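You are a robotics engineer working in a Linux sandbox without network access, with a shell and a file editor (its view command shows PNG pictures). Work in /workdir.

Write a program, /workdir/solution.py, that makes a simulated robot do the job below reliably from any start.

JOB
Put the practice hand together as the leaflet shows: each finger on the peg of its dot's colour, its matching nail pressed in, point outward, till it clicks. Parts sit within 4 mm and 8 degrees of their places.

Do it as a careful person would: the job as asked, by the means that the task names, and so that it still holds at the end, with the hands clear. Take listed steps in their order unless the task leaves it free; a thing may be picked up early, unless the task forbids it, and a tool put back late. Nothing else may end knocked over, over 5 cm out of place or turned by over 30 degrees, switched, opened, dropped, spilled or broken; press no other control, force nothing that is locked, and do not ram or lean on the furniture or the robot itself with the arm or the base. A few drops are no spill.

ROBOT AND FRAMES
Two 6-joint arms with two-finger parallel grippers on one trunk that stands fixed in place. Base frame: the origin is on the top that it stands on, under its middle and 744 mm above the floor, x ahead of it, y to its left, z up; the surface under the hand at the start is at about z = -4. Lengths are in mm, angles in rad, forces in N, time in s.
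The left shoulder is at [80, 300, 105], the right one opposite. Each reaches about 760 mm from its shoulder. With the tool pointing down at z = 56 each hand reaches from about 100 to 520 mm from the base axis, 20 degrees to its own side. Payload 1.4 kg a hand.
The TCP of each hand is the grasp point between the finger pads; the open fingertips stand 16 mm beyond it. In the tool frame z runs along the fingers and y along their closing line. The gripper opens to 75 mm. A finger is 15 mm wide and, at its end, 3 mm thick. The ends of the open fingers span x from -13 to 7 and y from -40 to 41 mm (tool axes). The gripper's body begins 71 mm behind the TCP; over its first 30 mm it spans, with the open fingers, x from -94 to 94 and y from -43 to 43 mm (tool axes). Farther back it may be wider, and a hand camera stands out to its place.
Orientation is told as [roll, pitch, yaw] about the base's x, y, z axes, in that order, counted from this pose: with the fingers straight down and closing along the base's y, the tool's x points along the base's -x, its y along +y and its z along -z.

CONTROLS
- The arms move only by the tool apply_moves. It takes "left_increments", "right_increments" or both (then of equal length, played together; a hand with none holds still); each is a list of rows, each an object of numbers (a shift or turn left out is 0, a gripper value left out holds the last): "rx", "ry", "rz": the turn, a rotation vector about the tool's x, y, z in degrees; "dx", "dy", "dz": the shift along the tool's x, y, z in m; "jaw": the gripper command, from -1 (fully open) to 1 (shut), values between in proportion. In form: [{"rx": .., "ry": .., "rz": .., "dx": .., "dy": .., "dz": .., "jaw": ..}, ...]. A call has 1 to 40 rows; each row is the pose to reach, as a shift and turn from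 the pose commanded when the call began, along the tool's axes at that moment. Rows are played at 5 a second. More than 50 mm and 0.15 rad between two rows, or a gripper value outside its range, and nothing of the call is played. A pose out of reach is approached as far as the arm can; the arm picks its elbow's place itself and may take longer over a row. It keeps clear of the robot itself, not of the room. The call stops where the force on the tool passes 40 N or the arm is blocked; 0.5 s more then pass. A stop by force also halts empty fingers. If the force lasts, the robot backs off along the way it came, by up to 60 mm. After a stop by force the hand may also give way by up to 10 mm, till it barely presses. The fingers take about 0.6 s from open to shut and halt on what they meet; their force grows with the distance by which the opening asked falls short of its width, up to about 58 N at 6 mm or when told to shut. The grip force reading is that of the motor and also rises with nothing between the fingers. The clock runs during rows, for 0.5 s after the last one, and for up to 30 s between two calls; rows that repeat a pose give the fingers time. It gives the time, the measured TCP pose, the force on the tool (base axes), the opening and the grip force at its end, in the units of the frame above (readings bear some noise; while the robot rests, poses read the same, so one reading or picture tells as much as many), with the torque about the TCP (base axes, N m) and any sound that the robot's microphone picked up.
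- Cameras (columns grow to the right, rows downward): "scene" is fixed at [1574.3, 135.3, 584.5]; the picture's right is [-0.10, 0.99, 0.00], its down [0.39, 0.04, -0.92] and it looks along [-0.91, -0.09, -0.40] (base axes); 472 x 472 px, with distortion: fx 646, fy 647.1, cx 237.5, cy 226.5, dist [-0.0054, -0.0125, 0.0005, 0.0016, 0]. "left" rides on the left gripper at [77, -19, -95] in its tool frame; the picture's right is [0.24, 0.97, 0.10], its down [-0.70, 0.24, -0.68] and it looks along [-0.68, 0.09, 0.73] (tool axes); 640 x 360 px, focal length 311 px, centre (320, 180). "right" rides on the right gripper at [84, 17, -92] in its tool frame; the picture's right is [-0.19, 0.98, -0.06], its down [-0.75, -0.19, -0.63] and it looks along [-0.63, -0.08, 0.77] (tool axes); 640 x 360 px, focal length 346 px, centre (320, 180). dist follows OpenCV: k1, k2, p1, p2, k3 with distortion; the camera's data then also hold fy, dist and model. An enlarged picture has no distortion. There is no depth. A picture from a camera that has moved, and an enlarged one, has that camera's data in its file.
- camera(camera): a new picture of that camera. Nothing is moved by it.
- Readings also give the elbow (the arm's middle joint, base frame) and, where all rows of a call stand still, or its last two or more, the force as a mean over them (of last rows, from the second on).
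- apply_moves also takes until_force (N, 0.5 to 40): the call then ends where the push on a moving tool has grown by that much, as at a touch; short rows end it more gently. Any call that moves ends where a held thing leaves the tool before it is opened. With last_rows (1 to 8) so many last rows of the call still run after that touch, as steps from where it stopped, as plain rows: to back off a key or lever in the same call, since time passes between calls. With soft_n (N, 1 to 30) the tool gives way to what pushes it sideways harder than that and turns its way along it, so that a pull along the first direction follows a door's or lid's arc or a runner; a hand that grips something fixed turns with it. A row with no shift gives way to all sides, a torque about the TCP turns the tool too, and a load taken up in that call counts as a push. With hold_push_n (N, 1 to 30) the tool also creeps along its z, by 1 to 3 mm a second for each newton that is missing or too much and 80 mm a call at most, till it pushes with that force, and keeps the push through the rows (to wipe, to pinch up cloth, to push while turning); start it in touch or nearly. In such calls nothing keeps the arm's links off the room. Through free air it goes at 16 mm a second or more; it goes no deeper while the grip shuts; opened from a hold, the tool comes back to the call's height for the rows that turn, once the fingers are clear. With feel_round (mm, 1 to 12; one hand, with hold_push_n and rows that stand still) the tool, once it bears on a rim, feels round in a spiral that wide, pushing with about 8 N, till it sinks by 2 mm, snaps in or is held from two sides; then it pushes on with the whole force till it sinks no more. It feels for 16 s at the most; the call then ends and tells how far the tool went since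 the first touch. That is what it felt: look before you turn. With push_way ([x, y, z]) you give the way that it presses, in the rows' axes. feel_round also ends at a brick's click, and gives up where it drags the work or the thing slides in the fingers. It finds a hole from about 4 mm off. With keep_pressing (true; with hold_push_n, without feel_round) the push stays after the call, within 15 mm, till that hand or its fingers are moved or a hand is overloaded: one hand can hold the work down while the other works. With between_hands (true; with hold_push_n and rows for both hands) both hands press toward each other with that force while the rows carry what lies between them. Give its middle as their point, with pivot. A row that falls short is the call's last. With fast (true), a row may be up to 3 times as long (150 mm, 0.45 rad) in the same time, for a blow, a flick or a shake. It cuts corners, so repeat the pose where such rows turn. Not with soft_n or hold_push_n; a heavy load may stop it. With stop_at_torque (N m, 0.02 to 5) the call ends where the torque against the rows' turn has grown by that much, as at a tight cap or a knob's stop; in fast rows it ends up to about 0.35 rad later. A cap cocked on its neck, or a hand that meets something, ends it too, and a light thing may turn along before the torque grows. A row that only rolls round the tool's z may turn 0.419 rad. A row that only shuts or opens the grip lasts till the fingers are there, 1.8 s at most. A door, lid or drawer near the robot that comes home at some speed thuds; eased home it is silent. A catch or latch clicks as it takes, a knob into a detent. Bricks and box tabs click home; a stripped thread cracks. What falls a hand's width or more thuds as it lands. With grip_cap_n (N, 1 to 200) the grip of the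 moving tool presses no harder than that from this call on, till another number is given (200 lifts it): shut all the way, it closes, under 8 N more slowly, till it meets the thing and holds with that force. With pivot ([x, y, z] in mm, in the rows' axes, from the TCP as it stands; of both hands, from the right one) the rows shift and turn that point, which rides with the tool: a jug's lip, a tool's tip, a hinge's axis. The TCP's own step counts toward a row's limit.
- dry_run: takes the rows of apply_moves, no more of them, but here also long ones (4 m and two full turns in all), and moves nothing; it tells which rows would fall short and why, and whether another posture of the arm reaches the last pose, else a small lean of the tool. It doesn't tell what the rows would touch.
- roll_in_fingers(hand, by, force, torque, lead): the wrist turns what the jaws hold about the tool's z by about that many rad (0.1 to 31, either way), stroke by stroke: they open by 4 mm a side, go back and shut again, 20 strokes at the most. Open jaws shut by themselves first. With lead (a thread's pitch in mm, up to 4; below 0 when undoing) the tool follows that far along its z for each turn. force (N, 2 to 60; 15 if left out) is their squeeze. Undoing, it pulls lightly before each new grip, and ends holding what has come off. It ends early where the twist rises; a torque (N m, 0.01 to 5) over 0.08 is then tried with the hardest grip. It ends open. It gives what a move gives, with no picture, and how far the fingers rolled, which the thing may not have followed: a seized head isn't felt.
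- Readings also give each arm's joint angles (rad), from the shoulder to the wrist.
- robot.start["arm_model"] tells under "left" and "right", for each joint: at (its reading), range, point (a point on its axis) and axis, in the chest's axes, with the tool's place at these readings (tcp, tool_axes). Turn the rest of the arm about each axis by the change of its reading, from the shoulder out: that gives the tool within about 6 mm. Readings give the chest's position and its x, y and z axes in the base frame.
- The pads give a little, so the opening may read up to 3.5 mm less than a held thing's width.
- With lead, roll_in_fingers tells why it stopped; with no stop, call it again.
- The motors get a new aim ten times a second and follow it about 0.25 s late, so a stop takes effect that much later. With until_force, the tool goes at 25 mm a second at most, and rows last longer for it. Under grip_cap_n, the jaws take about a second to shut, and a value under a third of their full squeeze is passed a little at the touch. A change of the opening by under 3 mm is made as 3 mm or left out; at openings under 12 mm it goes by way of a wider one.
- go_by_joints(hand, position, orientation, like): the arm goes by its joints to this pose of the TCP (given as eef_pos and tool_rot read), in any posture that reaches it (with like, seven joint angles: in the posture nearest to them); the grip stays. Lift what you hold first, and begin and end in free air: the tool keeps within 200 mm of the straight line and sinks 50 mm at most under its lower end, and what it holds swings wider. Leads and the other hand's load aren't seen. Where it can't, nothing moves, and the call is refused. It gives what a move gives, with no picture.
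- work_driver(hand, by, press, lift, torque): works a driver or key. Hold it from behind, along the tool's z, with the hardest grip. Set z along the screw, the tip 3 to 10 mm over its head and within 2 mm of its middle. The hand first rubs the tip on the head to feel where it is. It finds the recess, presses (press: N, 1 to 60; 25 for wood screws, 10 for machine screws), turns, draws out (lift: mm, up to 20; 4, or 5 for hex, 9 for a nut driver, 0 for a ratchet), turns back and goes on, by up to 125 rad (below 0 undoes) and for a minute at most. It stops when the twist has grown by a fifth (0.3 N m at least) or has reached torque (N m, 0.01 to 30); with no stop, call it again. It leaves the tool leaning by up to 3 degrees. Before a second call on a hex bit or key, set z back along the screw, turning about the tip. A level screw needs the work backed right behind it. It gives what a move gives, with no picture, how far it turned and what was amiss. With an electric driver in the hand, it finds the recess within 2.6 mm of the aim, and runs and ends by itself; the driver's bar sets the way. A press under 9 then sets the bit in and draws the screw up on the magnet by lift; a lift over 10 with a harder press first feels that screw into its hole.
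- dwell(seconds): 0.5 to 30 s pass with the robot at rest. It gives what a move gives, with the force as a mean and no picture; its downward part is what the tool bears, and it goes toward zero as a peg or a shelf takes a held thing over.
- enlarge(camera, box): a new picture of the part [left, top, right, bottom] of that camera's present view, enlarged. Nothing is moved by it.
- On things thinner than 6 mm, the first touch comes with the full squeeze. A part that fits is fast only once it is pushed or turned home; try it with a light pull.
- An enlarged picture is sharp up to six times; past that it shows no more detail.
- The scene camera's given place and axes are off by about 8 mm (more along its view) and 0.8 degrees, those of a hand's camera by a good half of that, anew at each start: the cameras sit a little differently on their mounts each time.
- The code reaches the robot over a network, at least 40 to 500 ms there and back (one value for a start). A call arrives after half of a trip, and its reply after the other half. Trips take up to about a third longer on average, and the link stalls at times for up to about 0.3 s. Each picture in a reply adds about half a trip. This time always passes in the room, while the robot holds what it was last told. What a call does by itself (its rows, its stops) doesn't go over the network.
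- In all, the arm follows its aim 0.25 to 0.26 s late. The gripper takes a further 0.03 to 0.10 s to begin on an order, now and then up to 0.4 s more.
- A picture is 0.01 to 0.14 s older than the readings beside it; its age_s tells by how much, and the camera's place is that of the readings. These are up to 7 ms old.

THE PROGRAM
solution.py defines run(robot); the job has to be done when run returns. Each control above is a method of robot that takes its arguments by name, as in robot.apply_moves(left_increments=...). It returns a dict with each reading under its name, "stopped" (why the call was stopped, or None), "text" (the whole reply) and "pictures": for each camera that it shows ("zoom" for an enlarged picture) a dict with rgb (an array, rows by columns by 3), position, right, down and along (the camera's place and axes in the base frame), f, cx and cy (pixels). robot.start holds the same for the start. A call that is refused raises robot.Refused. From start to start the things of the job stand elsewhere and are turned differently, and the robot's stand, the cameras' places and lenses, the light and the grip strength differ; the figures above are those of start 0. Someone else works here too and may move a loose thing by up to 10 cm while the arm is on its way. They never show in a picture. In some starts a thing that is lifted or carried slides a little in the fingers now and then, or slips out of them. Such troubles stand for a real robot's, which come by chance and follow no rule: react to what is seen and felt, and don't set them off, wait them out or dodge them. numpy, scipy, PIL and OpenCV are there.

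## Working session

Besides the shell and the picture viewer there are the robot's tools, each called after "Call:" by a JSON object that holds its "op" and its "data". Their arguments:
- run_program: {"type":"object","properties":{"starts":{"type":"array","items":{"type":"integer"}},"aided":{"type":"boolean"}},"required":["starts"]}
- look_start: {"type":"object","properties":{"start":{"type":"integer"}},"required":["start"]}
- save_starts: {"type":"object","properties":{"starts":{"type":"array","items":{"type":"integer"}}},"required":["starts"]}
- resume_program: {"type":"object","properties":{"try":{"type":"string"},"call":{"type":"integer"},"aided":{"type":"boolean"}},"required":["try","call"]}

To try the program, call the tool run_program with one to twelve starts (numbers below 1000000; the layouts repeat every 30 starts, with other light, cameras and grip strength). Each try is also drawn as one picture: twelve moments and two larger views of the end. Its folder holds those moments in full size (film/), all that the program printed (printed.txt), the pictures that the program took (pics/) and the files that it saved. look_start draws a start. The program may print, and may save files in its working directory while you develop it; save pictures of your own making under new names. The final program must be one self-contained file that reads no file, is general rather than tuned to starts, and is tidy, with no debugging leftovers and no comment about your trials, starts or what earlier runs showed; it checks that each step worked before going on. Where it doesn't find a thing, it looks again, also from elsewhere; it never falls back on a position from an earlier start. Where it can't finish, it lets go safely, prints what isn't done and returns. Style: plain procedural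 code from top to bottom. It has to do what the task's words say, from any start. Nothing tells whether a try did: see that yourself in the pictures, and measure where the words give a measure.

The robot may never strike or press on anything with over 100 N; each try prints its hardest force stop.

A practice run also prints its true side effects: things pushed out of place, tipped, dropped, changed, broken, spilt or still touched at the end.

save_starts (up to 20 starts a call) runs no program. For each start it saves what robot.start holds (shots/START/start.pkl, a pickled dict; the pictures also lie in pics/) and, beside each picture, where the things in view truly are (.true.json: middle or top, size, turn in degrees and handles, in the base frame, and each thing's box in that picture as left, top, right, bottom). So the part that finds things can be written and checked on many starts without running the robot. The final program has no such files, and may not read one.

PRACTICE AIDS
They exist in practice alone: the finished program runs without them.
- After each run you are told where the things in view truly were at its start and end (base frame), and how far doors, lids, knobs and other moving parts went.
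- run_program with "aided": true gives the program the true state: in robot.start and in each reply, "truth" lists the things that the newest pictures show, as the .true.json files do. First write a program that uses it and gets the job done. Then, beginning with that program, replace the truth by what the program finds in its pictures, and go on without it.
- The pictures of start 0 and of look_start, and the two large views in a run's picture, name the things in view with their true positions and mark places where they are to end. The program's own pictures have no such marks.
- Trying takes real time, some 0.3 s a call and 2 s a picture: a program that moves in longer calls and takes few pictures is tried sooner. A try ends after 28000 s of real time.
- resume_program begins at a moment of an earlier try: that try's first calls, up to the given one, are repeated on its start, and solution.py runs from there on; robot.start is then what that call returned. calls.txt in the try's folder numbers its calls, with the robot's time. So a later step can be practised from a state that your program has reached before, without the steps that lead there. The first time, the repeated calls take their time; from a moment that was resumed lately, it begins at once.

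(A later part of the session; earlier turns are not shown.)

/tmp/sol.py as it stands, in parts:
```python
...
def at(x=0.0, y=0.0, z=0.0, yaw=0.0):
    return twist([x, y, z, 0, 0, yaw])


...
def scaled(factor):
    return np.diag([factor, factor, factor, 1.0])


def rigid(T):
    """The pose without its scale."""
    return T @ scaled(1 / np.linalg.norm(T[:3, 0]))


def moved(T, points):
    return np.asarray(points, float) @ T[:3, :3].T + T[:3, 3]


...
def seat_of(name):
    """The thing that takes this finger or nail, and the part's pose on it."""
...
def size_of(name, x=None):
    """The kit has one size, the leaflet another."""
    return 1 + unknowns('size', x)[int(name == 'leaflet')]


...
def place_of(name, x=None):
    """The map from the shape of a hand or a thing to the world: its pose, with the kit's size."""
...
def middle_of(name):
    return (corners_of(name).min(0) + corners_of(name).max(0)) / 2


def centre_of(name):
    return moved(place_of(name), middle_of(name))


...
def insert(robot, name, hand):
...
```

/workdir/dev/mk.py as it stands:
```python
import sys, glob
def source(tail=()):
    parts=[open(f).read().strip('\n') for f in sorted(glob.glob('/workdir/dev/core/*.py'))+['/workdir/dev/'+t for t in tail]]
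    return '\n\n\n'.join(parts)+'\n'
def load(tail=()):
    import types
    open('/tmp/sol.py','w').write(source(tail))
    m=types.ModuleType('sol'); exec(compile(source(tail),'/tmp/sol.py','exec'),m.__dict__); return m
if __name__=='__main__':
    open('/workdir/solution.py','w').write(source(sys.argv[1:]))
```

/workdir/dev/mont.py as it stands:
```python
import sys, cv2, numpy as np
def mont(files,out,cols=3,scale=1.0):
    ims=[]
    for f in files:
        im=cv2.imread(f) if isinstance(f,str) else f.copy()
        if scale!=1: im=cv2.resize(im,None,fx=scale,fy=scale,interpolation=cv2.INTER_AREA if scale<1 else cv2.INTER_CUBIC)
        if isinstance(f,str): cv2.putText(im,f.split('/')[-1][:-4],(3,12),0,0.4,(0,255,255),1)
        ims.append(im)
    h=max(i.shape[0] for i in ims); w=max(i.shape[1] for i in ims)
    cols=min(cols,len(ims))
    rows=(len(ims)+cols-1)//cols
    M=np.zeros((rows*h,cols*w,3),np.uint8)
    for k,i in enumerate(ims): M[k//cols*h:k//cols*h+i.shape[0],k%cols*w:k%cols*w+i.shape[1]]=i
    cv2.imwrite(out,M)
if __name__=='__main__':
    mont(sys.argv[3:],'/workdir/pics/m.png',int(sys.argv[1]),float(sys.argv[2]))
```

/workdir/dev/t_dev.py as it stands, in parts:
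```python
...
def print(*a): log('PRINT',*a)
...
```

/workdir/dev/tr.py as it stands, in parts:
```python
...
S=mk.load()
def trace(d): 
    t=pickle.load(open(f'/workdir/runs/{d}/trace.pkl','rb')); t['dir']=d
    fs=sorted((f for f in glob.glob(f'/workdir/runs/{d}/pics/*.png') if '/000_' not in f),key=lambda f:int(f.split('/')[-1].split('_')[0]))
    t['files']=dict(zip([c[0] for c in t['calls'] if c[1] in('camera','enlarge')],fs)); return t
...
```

View /workdir/pics/ends_038.png

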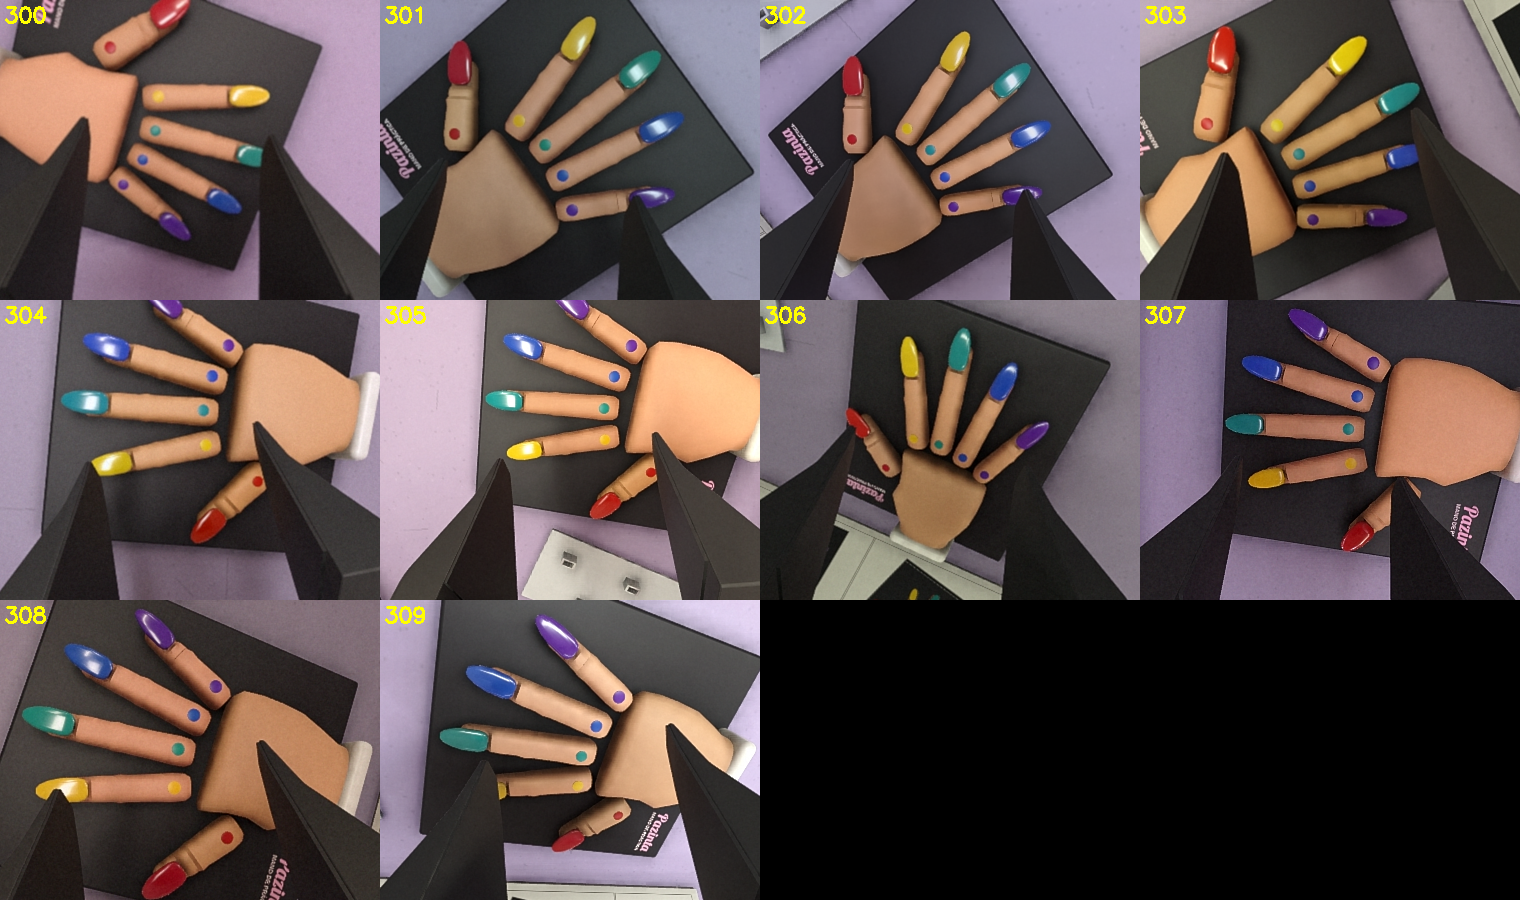

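```bash
cd /workdir/dev && cat > /tmp/sk.py <<'E'
import sys; sys.path.insert(0,'/workdir/dev')
from tr import *
def load(sn):
    for D,v in zip((S.ARMS,S.THINGS,S.BELIEF,S.MISSING,S.DONE),pickle.loads(sn['state'])): D.clear(); D.update(v)
def off(c):
    n=c+' nail'; W=S.place_of('board')@S.seat_of(c+' finger')[1]@S.seat_of(n)[1]
    return (S.centre_of(n)-S.moved(W,S.middle_of(n)))@S.rigid(W)[:3,:3]
A=[]
for d in sorted(sum((glob.glob(f'/workdir/runs/{b}_*') for b in sys.argv[1:]),[])):
    d=d.split('/')[-1]; t=pickle.load(open(f'/workdir/runs/{d}/trace.pkl','rb'))
    load([s for s in t['snaps'] if s['kind']=='plan'][-1]); a=[off(c)[0] for c in S.COLOURS]
    load(t['snaps'][-1]); b=[off(c)[0] for c in S.COLOURS]; by=[off(c)[1] for c in S.COLOURS]; T=t['snaps'][-1]['truth']; B=T['practice hand board']; e=[]
    for c in S.COLOURS:
        n=c+' nail'; W=S.at(*B['centre'],np.radians(B['yaw']))@S.scaled(S.size_of(n))@S.seat_of(c+' finger')[1]@S.seat_of(n)[1]
        e.append(((T[c+' false nail']['centre']-S.moved(W,S.middle_of(n)))@S.rigid(W)[:3,:3])[0])
    A.append([a,b,e,by])
    if max(np.abs([b,e]).ravel())>2.6: print(d[-3:],'believed',np.round(b,1),'true',np.round(e,1))
A=np.array(A); print('mean',A.mean(0)); print('sd',A.std(0)); print('before-after sd',(A[:,0]-A[:,1]).std(0),'after-true sd',(A[:,1]-A[:,2]).std(0))
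for k in(1.5,2,2.5,3,3.5): print(k,(abs(A[:,1])>k).sum(0),'runs',(abs(A[:,1])>k).any(1).sum(),len(A))
E
python3 /tmp/sk.py 028 029 035 036 037
```

```text
Traceback (most recent call last):
  File "/tmp/sk.py", line 11, in <module>
    load([s for s in t['snaps'] if s['kind']=='plan'][-1]); a=[off(c)[0] for c in S.COLOURS]
                                                               ~~~^^^
  File "/tmp/sk.py", line 7, in off
    return (S.centre_of(n)-S.moved(W,S.middle_of(n)))@S.rigid(W)[:3,:3]
            ~~~~~~~~~~~^^^
  File "/tmp/sol.py", line 952, in centre_of
    return moved(place_of(name), middle_of(name))
                 ~~~~~~~~^^^^^^
  File "/tmp/sol.py", line 387, in place_of
    parent = THINGS[name]['parent']
             ~~~~~~^^^^^^
KeyError: 'teal nail'
```

```bash
cd /workdir && md5sum solution.py dev/final_v10.py && wc -l solution.py && cat /tmp/sk.py && ls runs 2>/dev/null | tail -20; ls
```

```text
f88f872be06387cac9637b23dbd0b9bc  solution.py
f88f872be06387cac9637b23dbd0b9bc  dev/final_v10.py
1865 solution.py
import sys; sys.path.insert(0,'/workdir/dev')
from tr import *
def load(sn):
    for D,v in zip((S.ARMS,S.THINGS,S.BELIEF,S.MISSING,S.DONE),pickle.loads(sn['state'])): D.clear(); D.update(v)
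def off(c):
    n=c+' nail'; W=S.place_of('board')@S.seat_of(c+' finger')[1]@S.seat_of(n)[1]
    return (S.centre_of(n)-S.moved(W,S.middle_of(n)))@S.rigid(W)[:3,:3]
A=[]
for d in sorted(sum((glob.glob(f'/workdir/runs/{b}_*') for b in sys.argv[1:]),[])):
    d=d.split('/')[-1]; t=pickle.load(open(f'/workdir/runs/{d}/trace.pkl','rb'))
    load([s for s in t['snaps'] if s['kind']=='plan'][-1]); a=[off(c)[0] for c in S.COLOURS]
    load(t['snaps'][-1]); b=[off(c)[0] for c in S.COLOURS]; by=[off(c)[1] for c in S.COLOURS]; T=t['snaps'][-1]['truth']; B=T['practice hand board']; e=[]
    for c in S.COLOURS:
        n=c+' nail'; W=S.at(*B['centre'],np.radians(B['yaw']))@S.scaled(S.size_of(n))@S.seat_of(c+' finger')[1]@S.seat_of(n)[1]
        e.append(((T[c+' false nail']['centre']-S.moved(W,S.middle_of(n)))@S.rigid(W)[:3,:3])[0])
    A.append([a,b,e,by])
    if max(np.abs([b,e]).ravel())>2.6: print(d[-3:],'believed',np.round(b,1),'true',np.round(e,1))
A=np.array(A); print('mean',A.mean(0)); print('sd',A.std(0)); print('before-after sd',(A[:,0]-A[:,1]).std(0),'after-true sd',(A[:,1]-A[:,2]).std(0))
for k in(1.5,2,2.5,3,3.5): print(k,(abs(A[:,1])>k).sum(0),'runs',(abs(A[:,1])>k).any(1).sum(),len(A))
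037_start205
037_start206
037_start208
037_start209
037_start211
037_start212
037_start213
037_start214
037_start215
037_start216
038_start300
038_start301
038_start302
038_start303
038_start304
038_start305
038_start306
038_start307
038_start308
038_start309
__pycache__
dev
pics
runs
shots
solution.py
start0
```

```bash
cd /workdir && cat dev/core/80_work.py dev/core/90_run.py
```

```text
# ---------------------------------------------------------------- picking up and setting down

IN_JAWS = [.2, .1, .2, .005, .005, .005]  # how far a held part creeps between two looks
NUDGED = [1.5, 1.5, 0, 0, 0, .03]  # and how far one on the table may have shifted
ON_PEG = {4: 7, 11: 2.5, 18: 1.5}  # N -> mm: a finger that stays higher at this push stands on top of its peg


def aim(hand, tool):
    q = reach(hand, tool, 0.015)
    if q is None:
        raise RuntimeError("a place is out of the %s arm's reach" % hand)
    return q


def approach(robot, hand, goal):
    """Go to hover over a pose."""
    TRIED.append(goal)
    travel(robot, hand, aim(hand, at(z=HOVER) @ goal))
    ARMS[hand]['way_out'] = HOVER * UP


def close_in(robot, hand, goal, distances, within=np.inf):
    """Come straight toward a pose in steps, each making up for what the joints lagged in the last.

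    The last step is repeated, ever less strictly, till the jaws' tips are within so many mm in x, y and z.
    """
    arm, leeways = ARMS[hand], (0,) * (len(distances) - 1) + (1, 1, 1.25, 1.6, 2, 2.5, 3)
    for distance, leeway in itertools.zip_longest(distances, leeways, fillvalue=distances[-1]):
        tool = at(*distance * unit(arm['way_out'])) @ goal
        play(robot, hand, between(hand, arm['command'], aim(hand, tool) + arm['lag'], 10))
        arm['lag'] = np.clip(0.4 * arm['lag'] + 0.6 * (arm['command'] - arm['q']), -0.025, 0.025)
        if np.linalg.norm(moved(place_of(hand) - tool, (0, 0, JAW_TIP)) / within) < leeway:
            return
    raise RuntimeError('something is in the way of the %s hand' % hand)


def press(robot, hand, goal, place, force):
    """Push straight down at a place, with the tool at a pose. Gives how far off that place it stays."""
    arm, q = ARMS[hand], aim(hand, goal)
    lean = force * weight_torque(*true_skeleton(hand, q)[1:], place) / STIFFNESS
    steps = between(hand, arm['command'], q + arm['lag'] + lean, 3 + force / 4)
    play(robot, hand, steps + steps[-1:])
    return moved(place_of(hand) @ np.linalg.inv(goal), place) - place


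def withdraw(robot, hand):
    """Back straight out, the way that the hand has come in."""
    arm = ARMS[hand]
    way = HOVER * UP if arm['way_out'] is None else arm['way_out']
    steps = (reach(hand, at(*shift) @ place_of(hand), 0.01) for shift in np.linspace(8 * unit(way), way, 6))
    steps = [q + LAG for q in itertools.takewhile(lambda q: q is not None, steps)]
    arm.update(way_out=None, lag=LAG)
    if steps:
        play(robot, hand, between(hand, arm['command'], steps[0], 12) + steps[1:])
    take_command(robot, hand)


def grip_on(name):
    return np.linalg.inv(local_pose(name))


def check_hold(robot, hand, name):
    """Measure how a part sits in the jaws, in which it may have slid or rolled."""
    view, before = close_view(robot, hand, outline_of(name)), outline_of(name)
    loosen(name, IN_JAWS)
    if not measure(view, [name], least=0.7) or abs(outline_of(name) - before).max() > 1.5:
        if not choose(sharpen(view), name, places_in_jaws(name)):
            miss(name, 'the %s does not show in the jaws')


def look_closely(robot, hand, name, doubt):
    """Measure a part from close by. One that does not show as believed may lean on something."""
    view = close_view(robot, hand, outline_of(name))
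    loosen(name, doubt)
    if not measure(view, [name], least=min(enough(name), 0.6)):
        if THINGS[name]['parent'] in FLOORS and choose(sharpen(view), name, places_leaning(name)):
            raise RuntimeError('the %s lies otherwise than it seemed' % name)
        miss(name)


def grasp(robot, hand, name, grip, doubt, within):
    """From close by: look at a part, close in on it, and shut the jaws."""
    seated = stands_in_seat(name)
    for distances, tolerance in (((HOVER - 10, 24, 18), np.inf), ((9, 4, 0), within)):
        look_closely(robot, hand, name, doubt)
        if stands_in_seat(name) and not seated:
            raise RuntimeError('the %s stands in its seat already' % name)
        goal = rigid(place_of(name)) @ grip
        MISSING.setdefault(name, 0)  # it may get pushed away till it is in the jaws
        close_in(robot, hand, goal, distances, tolerance)
    if THINGS[name]['parent'] is None and abs(goal[2, 1]) > 0.25:
        press(robot, hand, goal, moved(goal, (0, 0, JAW_TIP)), 2)  # the lower jaw has to slide along the table
    set_jaws(robot, hand, 0)
    if ARMS[hand]['opening'] < EMPTY:
        miss(name, 'the jaws have missed the %s')
    del MISSING[name]
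    put(name, hand, np.linalg.solve(place_of(hand), rigid(place_of(name))), [1, 1, 1, .1, .05, .05])


def pick(robot, name, hand, grip):
    set_jaws(robot, hand, span(name, grip) + 8)
    approach(robot, hand, rigid(place_of(name)) @ grip)
    grasp(robot, hand, name, grip, NUDGED, (1.4, 1.4, 0.6) if name.endswith('nail') else 1.8)
    withdraw(robot, hand)
    check_hold(robot, hand, name)


def draw_near(robot, name):
    """Slide a part that no hand can take to where one can."""
    before = centre_of(name)
    hand = nearest_hand(before)
    goal, way, force = rake(name, hand)
    set_jaws(robot, hand, 40)
    approach(robot, hand, goal)
    look_closely(robot, hand, name, NUDGED)
    goal = at(*centre_of(name) - before) @ goal
    MISSING.setdefault(name, 0)
    set_jaws(robot, hand, 0)
    close_in(robot, hand, goal, (24, 12, 5, 1))
    for shift in np.linspace(0 * way, way, 7):
        press(robot, hand, at(*shift) @ goal, moved(goal, (0, 0, JAW_TIP)) + shift, force)
    withdraw(robot, hand)


def set_down(robot, name, hand, spot):
    approach(robot, hand, spot @ grip_on(name))
    if name not in MISSING:
        check_hold(robot, hand, name)
    goal, opening = spot @ grip_on(name), ARMS[hand]['opening']
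    close_in(robot, hand, goal, (16, 7, 2), 2.5)
    press(robot, hand, goal, goal[:3, 3], 1)
    set_jaws(robot, hand, opening + 9)
    fall = moved(spot, skin_of(name) * size_of(name))[:, 2].min()
    put(name, None, at(z=-fall) @ spot, [2, 2, .3, .02 + .02 * fall, .02 + .05 * fall, .05])
    withdraw(robot, hand)
    if not measure(close_view(robot, hand, outline_of(name)), [name], least=0.75):
        miss(name)


def put_aside(robot, name, hand):
    """Lay a held part on the bare table, as nearly upright as the grip allows."""
    grip, upright = grip_on(name), lies(name, None)[0]
    x, y, z = (upright @ grip)[:3, 2]
    for share in np.linspace(0, 1, 9):
        lie = turn(0, -share * np.arcsin(y)) @ turn(1, share * np.arctan2(x, -z)) @ upright
        balls = placed(lie @ grip, hand_balls(hand, span(name, grip) + 8))
        sole = moved(lie, skin_of(name) * size_of(name))[:, 2].min()
        fall = max(sole - (balls[:, 2] - balls[:, 3]).min() + 1, 0)
        spot = free_spot(name, at(z=fall - sole) @ lie, [(hand, grip)]) if fall < 6 or share == 1 else None
        if spot is not None:
            return set_down(robot, name, hand, spot)
    raise RuntimeError('there is no room to set the %s down' % name)


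def hand_over(robot, name, giver, catch, spot):
    taker = other_hand(giver)
    set_jaws(robot, taker, span(name, catch) + 8)
    travel(robot, giver, aim(giver, spot @ grip_on(name)))
    check_hold(robot, giver, name)
    if not side_by_side(name, giver, grip_on(name), catch):
        raise RuntimeError('the %s has slid in the jaws' % name)
    goal = rigid(place_of(name)) @ catch
    go(robot, taker, aim(taker, goal @ at(z=-STAND_OFF)))
    ARMS[taker]['way_out'] = -STAND_OFF * goal[:3, 2]
    close_in(robot, taker, goal, (60, HOVER))
    grasp(robot, taker, name, catch, [1.5, 1.5, 1.5, .02, .02, .02], 0.9)
    set_jaws(robot, giver, ARMS[giver]['opening'] + 10)
    ARMS[taker]['way_out'], ARMS[giver]['way_out'] = None, -STAND_OFF * place_of(giver)[:3, 2]
    withdraw(robot, giver)
    check_hold(robot, taker, name)


def change_grip(robot, name, hand, goals):
    """Get a held part nearer to one of some holds: set it down upright, or give it to the other hand."""
    grip, taker = grip_on(name), other_hand(hand)
    for holds in [[(hand, grip), goal] for goal in goals] + [[(hand, grip)]] if grip[2, 2] < -0.5 else []:
        spot = free_spot(name, lies(name, None)[0], holds)
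        if spot is not None:
            return set_down(robot, name, hand, spot)
    room = surroundings(taker)
    offers = sorted(catches(name), key=lambda catch: min(seating(name, taker, catch, room), grip_cost(name, catch) + 2))
    for catch in itertools.islice((catch for catch in offers if side_by_side(name, hand, grip, catch)), 6):
        spot = meeting(hand, grip, catch)
        if spot is not None:
            return hand_over(robot, name, hand, catch, spot)
    return put_aside(robot, name, hand)


# ---------------------------------------------------------------- fitting

def seat_error(name):
    """How far a part is shifted and turned from its seat."""
    if THINGS[name]['parent'] in HANDS:
        return np.full(6, np.inf)
    return abs(untwist(np.linalg.solve(seat_pose(name), rigid(place_of(name)))))


def stands_in_seat(name):
    return (seat_error(name) < [3, 3.5, 9, .35, .3, .15]).all()


def sits_home(name):
    return (seat_error(name) < [2.5, 2.5, 2.2, .1, .1, .1]).all()


def clicks():
    return SOUNDS.count('snap') - SOUNDS.count('pop')


def is_fitted(name):
    """A finger has to sit home on its peg, and a nail has to have clicked."""
    return sits_home(name) if name.endswith('finger') else clicks() > sum(part.endswith('nail') for part in DONE)


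def tick_off(name):
    if not is_fitted(name):
        raise RuntimeError('the %s is not home yet' % name)
    DONE.add(name)
    TRIED.clear()


def look_at_board(robot, hand, name):
    """Measure a part together with the board and all on it, which may have been nudged."""
    for other in {name, *riders('board')}:
        play_in_seat = [.2, .2, .1, .002, .02, .01] if 'finger' in other else [.1, .1, .1, .005, .005, .005]
        loosen(other, {None: [1, 1, 0, 0, 0, .01], hand: IN_JAWS}.get(THINGS[other]['parent'], play_in_seat))
    view = close_view(robot, hand, np.vstack([outline_of(name), seat_pose(name)[:3, 3]]))
    seen = measure(view, dict.fromkeys([name] + riders('board')))
    if seat_of(name)[0] not in seen:
        MISSING.setdefault('board', 0)
        miss(seat_of(name)[0])
    if name not in seen and name != held_by(hand):
        miss(name)


def press_in(robot, hand, name, goal):
    """Press a held part harder and harder till it is down or, if it is a nail, till it clicks. Then ease off.

    A nail that has been pressed may be wedged in its slot, so it is left there even if it stays high.
    """
    nail, before, seat = name.endswith('nail'), clicks(), seat_pose(name)[:3, 3]
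    for force in (0, 4, 11, 18, 24, 29, 34):
        x, y, height = press(robot, hand, goal, seat, force)
        beside = force == 0 and height > 3 and np.hypot(x, y) > 1.8 if nail else height > ON_PEG.get(force, np.inf)
        if beside:
            raise RuntimeError('the %s has not gone into its seat' % name)
        home = clicks() > before if nail else force > 4 and height < 0.5
        if home or force >= 18 and height > 3:
            break
    if press(robot, hand, goal, seat, 2)[2] > max(height, 0) + 3 and clicks() == before:
        raise RuntimeError('the %s has come out of its seat' % name)


def leave_in_seat(robot, hand, name):
    """Let go of a part and see that it is home."""
    set_jaws(robot, hand, ARMS[hand]['opening'] + (8 if name.endswith('nail') else 4.5))
    put(name, *seat_of(name), [.7, .7, 1, .02, .03, .03])
    withdraw(robot, hand)
    set_jaws(robot, hand, 50)
    look_at_board(robot, hand, name)
    tick_off(name)


def insert(robot, name, hand):
    goal = seat_pose(name) @ grip_on(name)
    rim = size_of(name) * (TAB_LENGTH if name.endswith('nail') else PEG_HEIGHT)
    stray = at(*CHANCE.normal(0, min(0.25 * tries(goal), 1), 2))
    approach(robot, hand, goal)
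    check_hold(robot, hand, name)
    for heights, within in (((rim + 16, rim + 10), np.inf), ((rim + 6, rim + 3, rim + 1), (0.6, 0.6, 3))):
        look_at_board(robot, hand, name)
        goal = stray @ seat_pose(name) @ grip_on(name)
        close_in(robot, hand, goal, heights, within)
    press_in(robot, hand, name, goal)
    leave_in_seat(robot, hand, name)


def push_home(robot, name, hand, grip):
    """Look at a part that stands in its seat. If it is not home, take a fresh hold and press it in."""
    set_jaws(robot, hand, 50)
    approach(robot, hand, seat_pose(name) @ grip)
    look_at_board(robot, hand, name)
    if sits_home(name) and is_fitted(name):
        return tick_off(name)
    set_jaws(robot, hand, span(name, grip) + (8 if name.endswith('nail') else 4))
    grasp(robot, hand, name, grip, IN_JAWS, (0.8, 0.8, 0.6))
    press_in(robot, hand, name, seat_pose(name) @ grip_on(name))
    return leave_in_seat(robot, hand, name)
# ---------------------------------------------------------------- the job

PATIENCE = 100  # for each part: a step uses one of it, a step that goes wrong four


def recover(robot):
    """After a step went wrong: note what has slipped out of the hands, and back them out."""
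    for hand, arm in ARMS.items():
        name = held_by(hand)
        if name and arm['opening'] < EMPTY:
            put(name, None, at(*place_of(name)[:2, 3]), ON_TABLE)
            MISSING.setdefault(name, 0)
        if arm['halted'] or arm['way_out'] is not None:
            withdraw(robot, hand)
        take_command(robot, hand)


def attempt(robot, step, *arguments):
    """Take a step, and tell whether it worked."""
    try:
        recover(robot)
        step(robot, *arguments)
    except (RuntimeError, ValueError, robot.Refused) as setback:
        print(setback)
        return False
    return True


def persist(robot, step):
    return any(attempt(robot, step) for _ in range(4))


def advance(robot, name):
    """Take the next step that brings a part nearer to its seat."""
    for hand in HANDS:
        if held_by(hand) in MISSING or held_by(hand) not in (None, name):
            return put_aside(robot, held_by(hand), hand)
    for needed in ('board', seat_of(name)[0], name):
        if needed in MISSING:
            return look_for(robot, needed)
    hand, (holds, detour) = THINGS[name]['parent'], seatings(name)
    if stands_in_seat(name):
        return push_home(robot, name, *holds[0])
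    if hand not in HANDS:
        hold = best_pick(name)
        return pick(robot, name, *hold) if hold else draw_near(robot, name)
    if seating(name, hand, grip_on(name), surroundings(hand)) < detour + 0.7:
        return insert(robot, name, hand)
    return change_grip(robot, name, hand, holds)


def inspect(robot):
    """Look the finished hand over, and take back what does not show in its seat."""
    for name in PARTS:
        loosen(name, [.5, .5, 1.5, .02, .02, .02] if name.endswith('finger') else IN_JAWS)
    middle = np.mean([seat_pose(name)[:3, 3] for name in PARTS], axis=0)
    unseen, BELIEF['unseen'][:] = set(PARTS), 1
    for distance in (230, 260, 300):
        if unseen:
            unseen -= set(look_around(robot, nearest_hand(middle), middle, distance, ['board'] + PARTS))
    DONE.difference_update(name for name in PARTS if name in unseen or not sits_home(name))


def assemble(robot):
    """Fit the parts in the leaflet's order, each till it is done or the patience with it ends."""
    patience = dict.fromkeys(PARTS, PATIENCE)
    while len(DONE) < len(PARTS):
        name = next(part for part in PARTS if part not in DONE)
        if patience[name] <= 0:
            return False
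        patience[name] -= 1 if attempt(robot, advance, name) else 4
        DONE.difference_update([part for part in DONE if not stands_in_seat(part)])
    return True


def stand_back(robot):
    for hand in HANDS:
        if held_by(hand):
            put_aside(robot, held_by(hand), hand)
    for hand in HANDS:
        park(robot, hand)


def run(robot):
    begin_belief()
    read_arms(robot.start)
    if persist(robot, raise_arms) and persist(robot, survey):
        for _ in range(3):
            if not assemble(robot) or attempt(robot, inspect) and len(DONE) == len(PARTS):
                break
    if not persist(robot, stand_back):
        print('Not done: the hands are not clear.')
    if len(DONE) < len(PARTS):
        print('Not done:', ', '.join(name for name in PARTS if name not in DONE))
    else:
        print('The practice hand is together.')
```

```bash
cd /workdir/dev && python3 /tmp/sk.py 035 036 037 2>&1 | tail -40
```

```text
183 believed [-3.9  2.7  0.   1.1 -0.6] true [-4.   2.6 -0.1  1.2 -0.7]
184 believed [-3.9  1.8 -1.4  0.7 -0.3] true [-4.9  1.3 -1.8  0.2 -1.1]
186 believed [-0.1  3.2 -0.7  0.8  0.7] true [-0.1  2.9 -0.6  1.8 -0.3]
187 believed [ 1.5 -3.6 -0.1  0.3 -0. ] true [ 0.3 -4.1 -1.  -0.5 -0.5]
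189 believed [ 0.3  2.1 -0.9 -0.4 -3.3] true [ 1.3  3.2 -0.1  0.6 -2. ]
210 believed [-1.4  0.6 -0.2  2.6 -1.8] true [-2.6  0.1 -0.7  1.7 -2.8]
191 believed [-2.   0.3 -0.5  2.7  0.2] true [-2.3  0.7 -0.2  2.7  0.5]
194 believed [-1.7 -2.9  0.  -1.6 -0.4] true [-0.7 -2.8  0.9 -1.3 -0.1]
196 believed [-4.  -0.7 -0.5 -0.1  1. ] true [-3.7 -0.3  0.2  0.3  1.2]
199 believed [-1.7  2.8 -0.9  0.8  1.2] true [-1.8  2.9 -1.1  0.4  1.3]
200 believed [-2.6  0.2 -2.1 -0.4  0.5] true [-3.3 -0.6 -2.2 -0.3  0.2]
201 believed [-2.9 -0.4 -2.1 -0.2 -2.5] true [-1.6  0.2 -0.7  0.7 -1.6]
202 believed [-3.4  1.  -2.   0.8 -0.5] true [-3.8  0.1 -2.1  0.2 -0.1]
204 believed [ 1.9  3.7 -2.7  0.8 -0.1] true [ 1.8  3.9 -2.3  0.9  0.5]
206 believed [-1.1 -3.4  0.9 -2.2 -2. ] true [-0.5 -3.   2.  -1.6 -0.8]
209 believed [-4.  -1.1 -0.2  0.6 -2.7] true [-4.1 -1.4  0.1  0.9 -2.3]
215 believed [ 0.2 -1.9 -0.9  1.4  1.3] true [ 0.1 -2.6 -0.9  1.5  1.3]
216 believed [ 2.1 -1.1  1.2  1.   1.2] true [ 2.8 -0.2  2.5  2.2  1.7]
mean [[-0.91  0.3  -0.35  0.02 -0.3 ]
 [-0.83  0.46 -0.4   0.06 -0.44]
 [-0.86  0.36 -0.27  0.1  -0.37]
 [ 0.57  0.64  0.53  0.64  0.55]]
sd [[1.62 1.69 1.1  1.08 1.18]
 [1.69 1.71 1.07 1.14 1.28]
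 [1.84 1.75 1.16 1.16 1.08]
 [0.29 0.36 0.28 0.19 0.26]]
before-after sd [0.31 0.36 0.19 0.24 0.22] after-true sd [0.67 0.52 0.64 0.58 0.65]
1.5 [15 14  7  6 10] runs 29 36
2 [ 9 10  6  3  7] runs 24 36
2.5 [7 7 1 2 3] runs 16 36
3 [5 4 0 0 1] runs 10 36
3.5 [4 2 0 0 0] runs 6 36
```

```bash
cd /workdir && cat dev/core/20_shapes.py && cat dev/verify.py && cat dev/tr.py
```

```text
# ---------------------------------------------------------------- the kit's shapes, at size 1
# A finger's origin is the mouth of its socket, a nail's the end of its tab; both point along -y.

PAINT = {'table': (170, 145, 185), 'black': (45, 45, 48), 'jaw': (40, 40, 42),
         'skin': (210, 150, 110), 'slot': (80, 41, 27), 'grey': (185, 185, 185),
         'dim': (125, 122, 122), 'white': (220, 215, 210), 'red': (190, 25, 30), 'yellow': (220, 175, 25),
         'teal': (25, 150, 135), 'blue': (35, 70, 190), 'purple': (95, 35, 160)}
PAINTS = list(PAINT)
FINGER = {'teal': (95.5, 9.82, 51.1), 'blue': (88.5, 9.39, 47.6), 'yellow': (83.5, 9.6, 45.1),
          'purple': (69.5, 8.54, 37.8), 'red': (65.5, 11.22, 35.7)}  # length, half width, knuckle
NAIL = {'teal': 7.5, 'blue': 7.16, 'yellow': 7.35, 'purple': 6.51, 'red': 8.56}  # half width
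PEG = {'teal': (-2.13, -11.95, 5), 'blue': (-26.66, -8.91, -9), 'yellow': (22.37, -6.74, 19),
       'purple': (-50.27, -0.57, -25), 'red': (44.26, 36.66, 52)}  # x, y, degrees on the board
PLATE_TOP, PEG_HEIGHT, STAND_FLOOR = 12.0, 11.05, 13.3
SOCKET_FROM_ROOT, SLOT_FROM_TIP, NAIL_BED, TAB_LENGTH = 12.6, 10.5, 12.0, 5.0
FINGER_TOP = 20.9
FINGER_SECTION = [(.452, 0), (.787, .1), (.956, .248), (1, .555), (.943, .768), (.785, .902), (.427, 1)]
NAIL_SECTION = [(.666, 0), (.958, .222), (1, .592), (.937, .774), (.666, .941), (.235, 1)]
NAIL_RINGS = [(8, .52, 5.18, 7.98), (6.3, .839, 5, 8.68), (2.3, 1, 5, 9.08), (-7.7, 1, 5, 9.1),
              (-14.75, .823, 4.9, 8.56), (-19.8, .522, 5.08, 7.75), (-21.8, .252, 5.34, 7.07)]
PALM = [(-44.5, 14.6, 14.8), (-55.2, 21.2, 18.5), (-56.2, 48.8, 18.6), (-40.4, 101.4, 16.8),
        (8.1, 99.8, 15.2), (28.6, 67.3, 21.6), (26.4, 14.7, 15.2), (-48.3, 14.6, 25.5),
        (-55.9, 21.7, 27.6), (-56.4, 38, 31.1), (-54.8, 61.4, 33.4), (-47.5, 78.6, 37.2),
        (-40.1, 101.4, 36), (11.3, 102.6, 36.4), (26.5, 67.5, 37.3), (28.1, 40.1, 31.9),
        (26.8, 20, 30.4), (30.3, 14.7, 26.1), (-12.8, 14.7, 30.8), (-44.5, 18.6, 33.7),
        (17.5, 17.4, 32.8), (-11.7, 22.9, 36.7), (-48.3, 49.1, 39.4), (14.6, 50.2, 39.9),
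        (-12, 60, 44.3), (-31.8, 102.2, 46.2), (1.2, 99.5, 47.9)]
STEP_PANEL = np.array([(-174, 200), (-105, 190), (-125, 134), (-196, 146)])
PANELS = [('black', [(80, 16), (172, 16), (172, 105), (80, 105)]), ('black', STEP_PANEL),
          ('black', [(-58.6, 109), (38.4, 95.5), (9.4, 17), (-89.6, 36)])]  # x, z on the leaflet's face
PANELS += [('dim', STEP_PANEL + shift) for shift in ((100, 0), (201, 0), (302, 0), (-5, -113))]
# Cuts through a jaw: z; back x, front x and y of its inner face; the same of its outer face.
JAW = [(16.3, -5, 3.7, .56, -5, 5.64, 2.19), (14.72, -5.7, 6.01, -.06, -6, 6.11, 3),
       (-11.77, -29.11, 11, .75, -25, 6.18, 7.68), (-26.96, -42.97, 8.2, 1.9, -36, 6.52, 13.7),
       (-53.87, -67.89, 10.77, 3.43, -55, 6.27, 25.18), (-66, -78, -20, 4.8, -75, -1.6, 29.8)]
JAW_TIP = 16.3


def solid(corners, paint, trust=0.0, lead=0.0):
    """A convex piece. Its outline weighs `trust` in a fit; it shows through `lead` mm of cover."""
    corners = np.asarray(corners, float)
    faces = np.unique(ConvexHull(corners).equations.round(5), axis=0)
    return dict(corners=corners, faces=faces, paint=PAINTS.index(paint), trust=trust, lead=lead)


def block(*levels):
    """The corners of stacked rectangles, each given as half width, half length and height."""
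    return np.array([(i * x, j * y, z) for x, y, z in levels for i in (-1, 1) for j in (-1, 1)])


def rounded_block(x, y, low, high, radius):
    ways = np.array([unit(np.array(w)) for w in itertools.product((0, 1), repeat=3) if any(w)])
    corner = np.array([x, y, (high - low) / 2]) - radius + radius * ways
    return np.vstack([corner * s for s in itertools.product((-1, 1), repeat=3)]) + [0, 0, (low + high) / 2]


def rings(section, half_width, rows):
    """Cuts through a part, each given as y, share of the width, and lowest and highest z."""
    x, t = np.vstack([section, np.array(section) * [-1, 1]]).T
    return [np.c_[x * share * half_width, x * 0 + y, low + t * (high - low)] for y, share, low, high in rows]


def seat_of(name):
    """The thing that takes this finger or nail, and the part's pose on it."""
    colour, kind = name.split()
    if kind == 'finger':
        x, y, degrees = PEG[colour]
        return 'board', at(x, y, PLATE_TOP, np.radians(degrees))
    y = SOCKET_FROM_ROOT + SLOT_FROM_TIP - FINGER[colour][0]
    return colour + ' finger', at(0, y, NAIL_BED - TAB_LENGTH)


def on_leaflet(x, z):
    return np.array([x, z * np.tan(np.pi / 6) - 99, z])


def finger_shape(colour):
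    length, half_width, knuckle = FINGER[colour]
    rows = [(0, .732, 2.12, 16.88), (3.53, .944, 0, 19.72), (11.54, 1, 0, 20.73), (26.13, .943, 0, 18.91),
            (knuckle - 4.94, .915, 0, 18), (knuckle, .963, 0, 18.6), (knuckle + 4.25, .886, 0, 17),
            (length - 21.3, .867, 0, 15.45), (length - 18.9, .847, 0, 12.05), (length - 5, .81, 0, 12.05),
            (length - 1.5, .64, 1.07, 11.08), (length, .378, 3.08, 9.06)]
    cuts = rings(FINGER_SECTION, half_width, [(SOCKET_FROM_ROOT - r[0],) + r[1:] for r in rows])
    a = np.arange(20) * np.pi / 10
    dot = [(4.18 * np.cos(t), SOCKET_FROM_ROOT - 11.5 + 4.18 * np.sin(t), z)
           for t in a for z in (FINGER_TOP - .63, FINGER_TOP)]
    slot = block((2.34, 4.84, 11.08), (2.34, 4.84, 11.1)) + [0, seat_of(colour + ' nail')[1][1, 3], 0]
    pieces = [solid(np.vstack(pair), 'skin', .6) for pair in zip(cuts, cuts[1:])]
    pieces += [solid(dot, colour, 1, 2), solid(slot, 'slot', .6, 3)]
    rough = [np.vstack([cuts[k][[0, 2, 4, 6, 7, 9, 11, 13]] for k in part]) for part in ((0, 2, 7), (8, 9, 11))]
    return pieces, [solid(corners, 'skin') for corners in rough]


def shape_of(name):
    """A thing's pieces as the cameras see them, and as the arms keep clear of them."""
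    colour, kind = name.split()[0], name.split()[-1]
    if kind == 'finger':
        return finger_shape(colour)
    if kind == 'nail':
        pieces = [solid(np.vstack(rings(NAIL_SECTION, NAIL[colour], NAIL_RINGS)), colour, 1),
                  solid(block((1.4, 3.9, 0), (2, 4.5, 1.2), (2, 4.5, TAB_LENGTH)), 'white', .5)]
        rough = rings([(1, 0), (1, 1)], NAIL[colour], NAIL_RINGS[::2])
        return pieces, [solid(np.vstack(rough), colour), pieces[1]]
    if kind == 'board':
        peg = block((3.04, 8.04, 0), (3.04, 8.04, 9), (1.86, 6.86, PEG_HEIGHT))
        pegs = [solid(moved(seat_of(c + ' finger')[1], peg), c, 1) for c in COLOURS]
        palm = solid(PALM, 'skin', .1)
        pieces = [solid(rounded_block(103, 115, 2.1, PLATE_TOP, 2.85), 'black', .4),
                  solid(rounded_block(32.2, 7.1, PLATE_TOP, 52.1, 5.7) + [-14.1, 106.2, 0], 'white', .1)]
        rough = [solid(block((103, 115, 0), (103, 115, PLATE_TOP)), 'black'),
                 solid(block((32, 7, 0), (32, 7, 52)) + [-14, 106, 0], 'white')]
        return pieces + pegs + [palm], rough + pegs + [palm]
    if kind == 'holder':
        plate = solid(rounded_block(45, 97.5, 0, 5.1, 1.3), 'grey', .3)
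        return [plate], [solid(block((45, 97.5, 0), (45, 97.5, 5), (40, 84, 23)), 'grey')]
    tent = np.array([(x, y, z) for x in (-210, 210) for y, z in ((-99, 0), (54, 265), (96, 0))])
    panels = [solid([on_leaflet(x, z) - (0, d, 0) for x, z in corners for d in (0, .1)], paint, .1, 2)
              for paint, corners in PANELS]
    return [solid(tent, 'white', .05)] + panels, [solid(tent * [1.04, 1.08, 1.05], 'white')]


def jaw_cuts(opening):
    """The corners of the cuts through both jaws, in the tool frame: jaw, cut, corner, xyz."""
    cuts = np.array([[(a, y, z), (b, y, z), (c, w, z), (d, w, z)] for z, a, b, y, c, d, w in JAW])
    cuts = cuts + [0, opening / 2, 0]
    return np.array([cuts, cuts * [1, -1, 1]])


@functools.lru_cache(8)
def jaw_shape(opening):
    return [solid(np.vstack(pair), 'jaw', 1.0 if pair[1][0, 2] > -60 else 0.0)
            for jaw in jaw_cuts(opening) for pair in zip(jaw, jaw[1:])]


# true end poses (board, thumb, index, middle, ring, little, then their nails: x y z yaw) against the seats
import sys,numpy as np
sys.path.insert(0,'/workdir/dev'); import mk; S=mk.load()
C=['red','yellow','teal','blue','purple']
def mid(n): s=S.skin_of(n); return (s.min(0)+s.max(0))/2
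for line in sys.stdin:
    if not line.strip(): continue
    k,rest=line.split(':'); P=np.array([[float(v) for v in p.split()] if p.strip()!='-' else [np.nan]*4 for p in rest.split(',')])
    B=S.at(*P[0,:3],np.radians(P[0,3])); loc=S.moved(np.linalg.inv(B),P[1:,:3]); want=[];yaw=[]
    for kind in('finger','nail'):
        for c in C:
            T=S.seat_of(c+' finger')[1]; T=T@S.seat_of(c+' nail')[1] if kind=='nail' else T
            want.append(S.moved(T,mid(c+' '+kind))-[0,0,26.5]); yaw.append(S.PEG[c][2])
    want=np.array(want); ok=~np.isnan(loc[:,0]); s=(loc[ok,:2]*want[ok,:2]).sum()/(want[ok,:2]**2).sum()
    e=loc-s*want; a=(P[1:,3]-P[0,3]-yaw+180)%360-180
    print(k,'parts',ok.sum(),'size %.2f'%s,'worst %.1f mm'%np.nanmax(np.linalg.norm(e,axis=1)),'dz %.1f..%.1f'%(np.nanmin(e[:,2]),np.nanmax(e[:,2])),'worst turn %.0f deg'%np.nanmax(abs(a)))
import mk,pickle,cv2,glob,numpy as np,viz
from mont import mont
np.set_printoptions(precision=2,suppress=True,linewidth=200)
S=mk.load()
def trace(d): 
    t=pickle.load(open(f'/workdir/runs/{d}/trace.pkl','rb')); t['dir']=d
    fs=sorted((f for f in glob.glob(f'/workdir/runs/{d}/pics/*.png') if '/000_' not in f),key=lambda f:int(f.split('/')[-1].split('_')[0]))
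    t['files']=dict(zip([c[0] for c in t['calls'] if c[1] in('camera','enlarge')],fs)); return t
def restore(t,sn):
    for D,v in zip((S.ARMS,S.THINGS,S.BELIEF,S.MISSING,S.DONE),pickle.loads(sn['state'])): D.clear(); D.update(v)
    v=dict(sn['view']); v['pictures']=[dict(p,rgb=cv2.imread(t['files'][int(p['file'].split('_')[0])])[...,::-1].copy()) for p in v['pictures']]
    if v['big']: S.sharpen(v)
    return v
def snap(t,n,k=0): return [s for s in t['snaps'] if s['n']==n and s['kind']!='plan'][k]
if __name__=='__main__':
    import sys; t=trace(sys.argv[1]); ims=[]
    for n in map(int,sys.argv[3:]):
        sn=snap(t,n); v=restore(t,sn)
        if v['big']: ims.append(cv2.resize(viz.overlay(S,v,list(S.THINGS)),(640,360),interpolation=cv2.INTER_AREA)); continue
        names,a,k=sn['args']; print(n,S.measure(v,names,*a,**k)); ims+=[viz.overlay(S,v,names,j) for j in range(len(v['pictures']))]
    mont(ims,'/workdir/pics/m.png',2 if len(ims)<5 else 4,float(sys.argv[2]))
```

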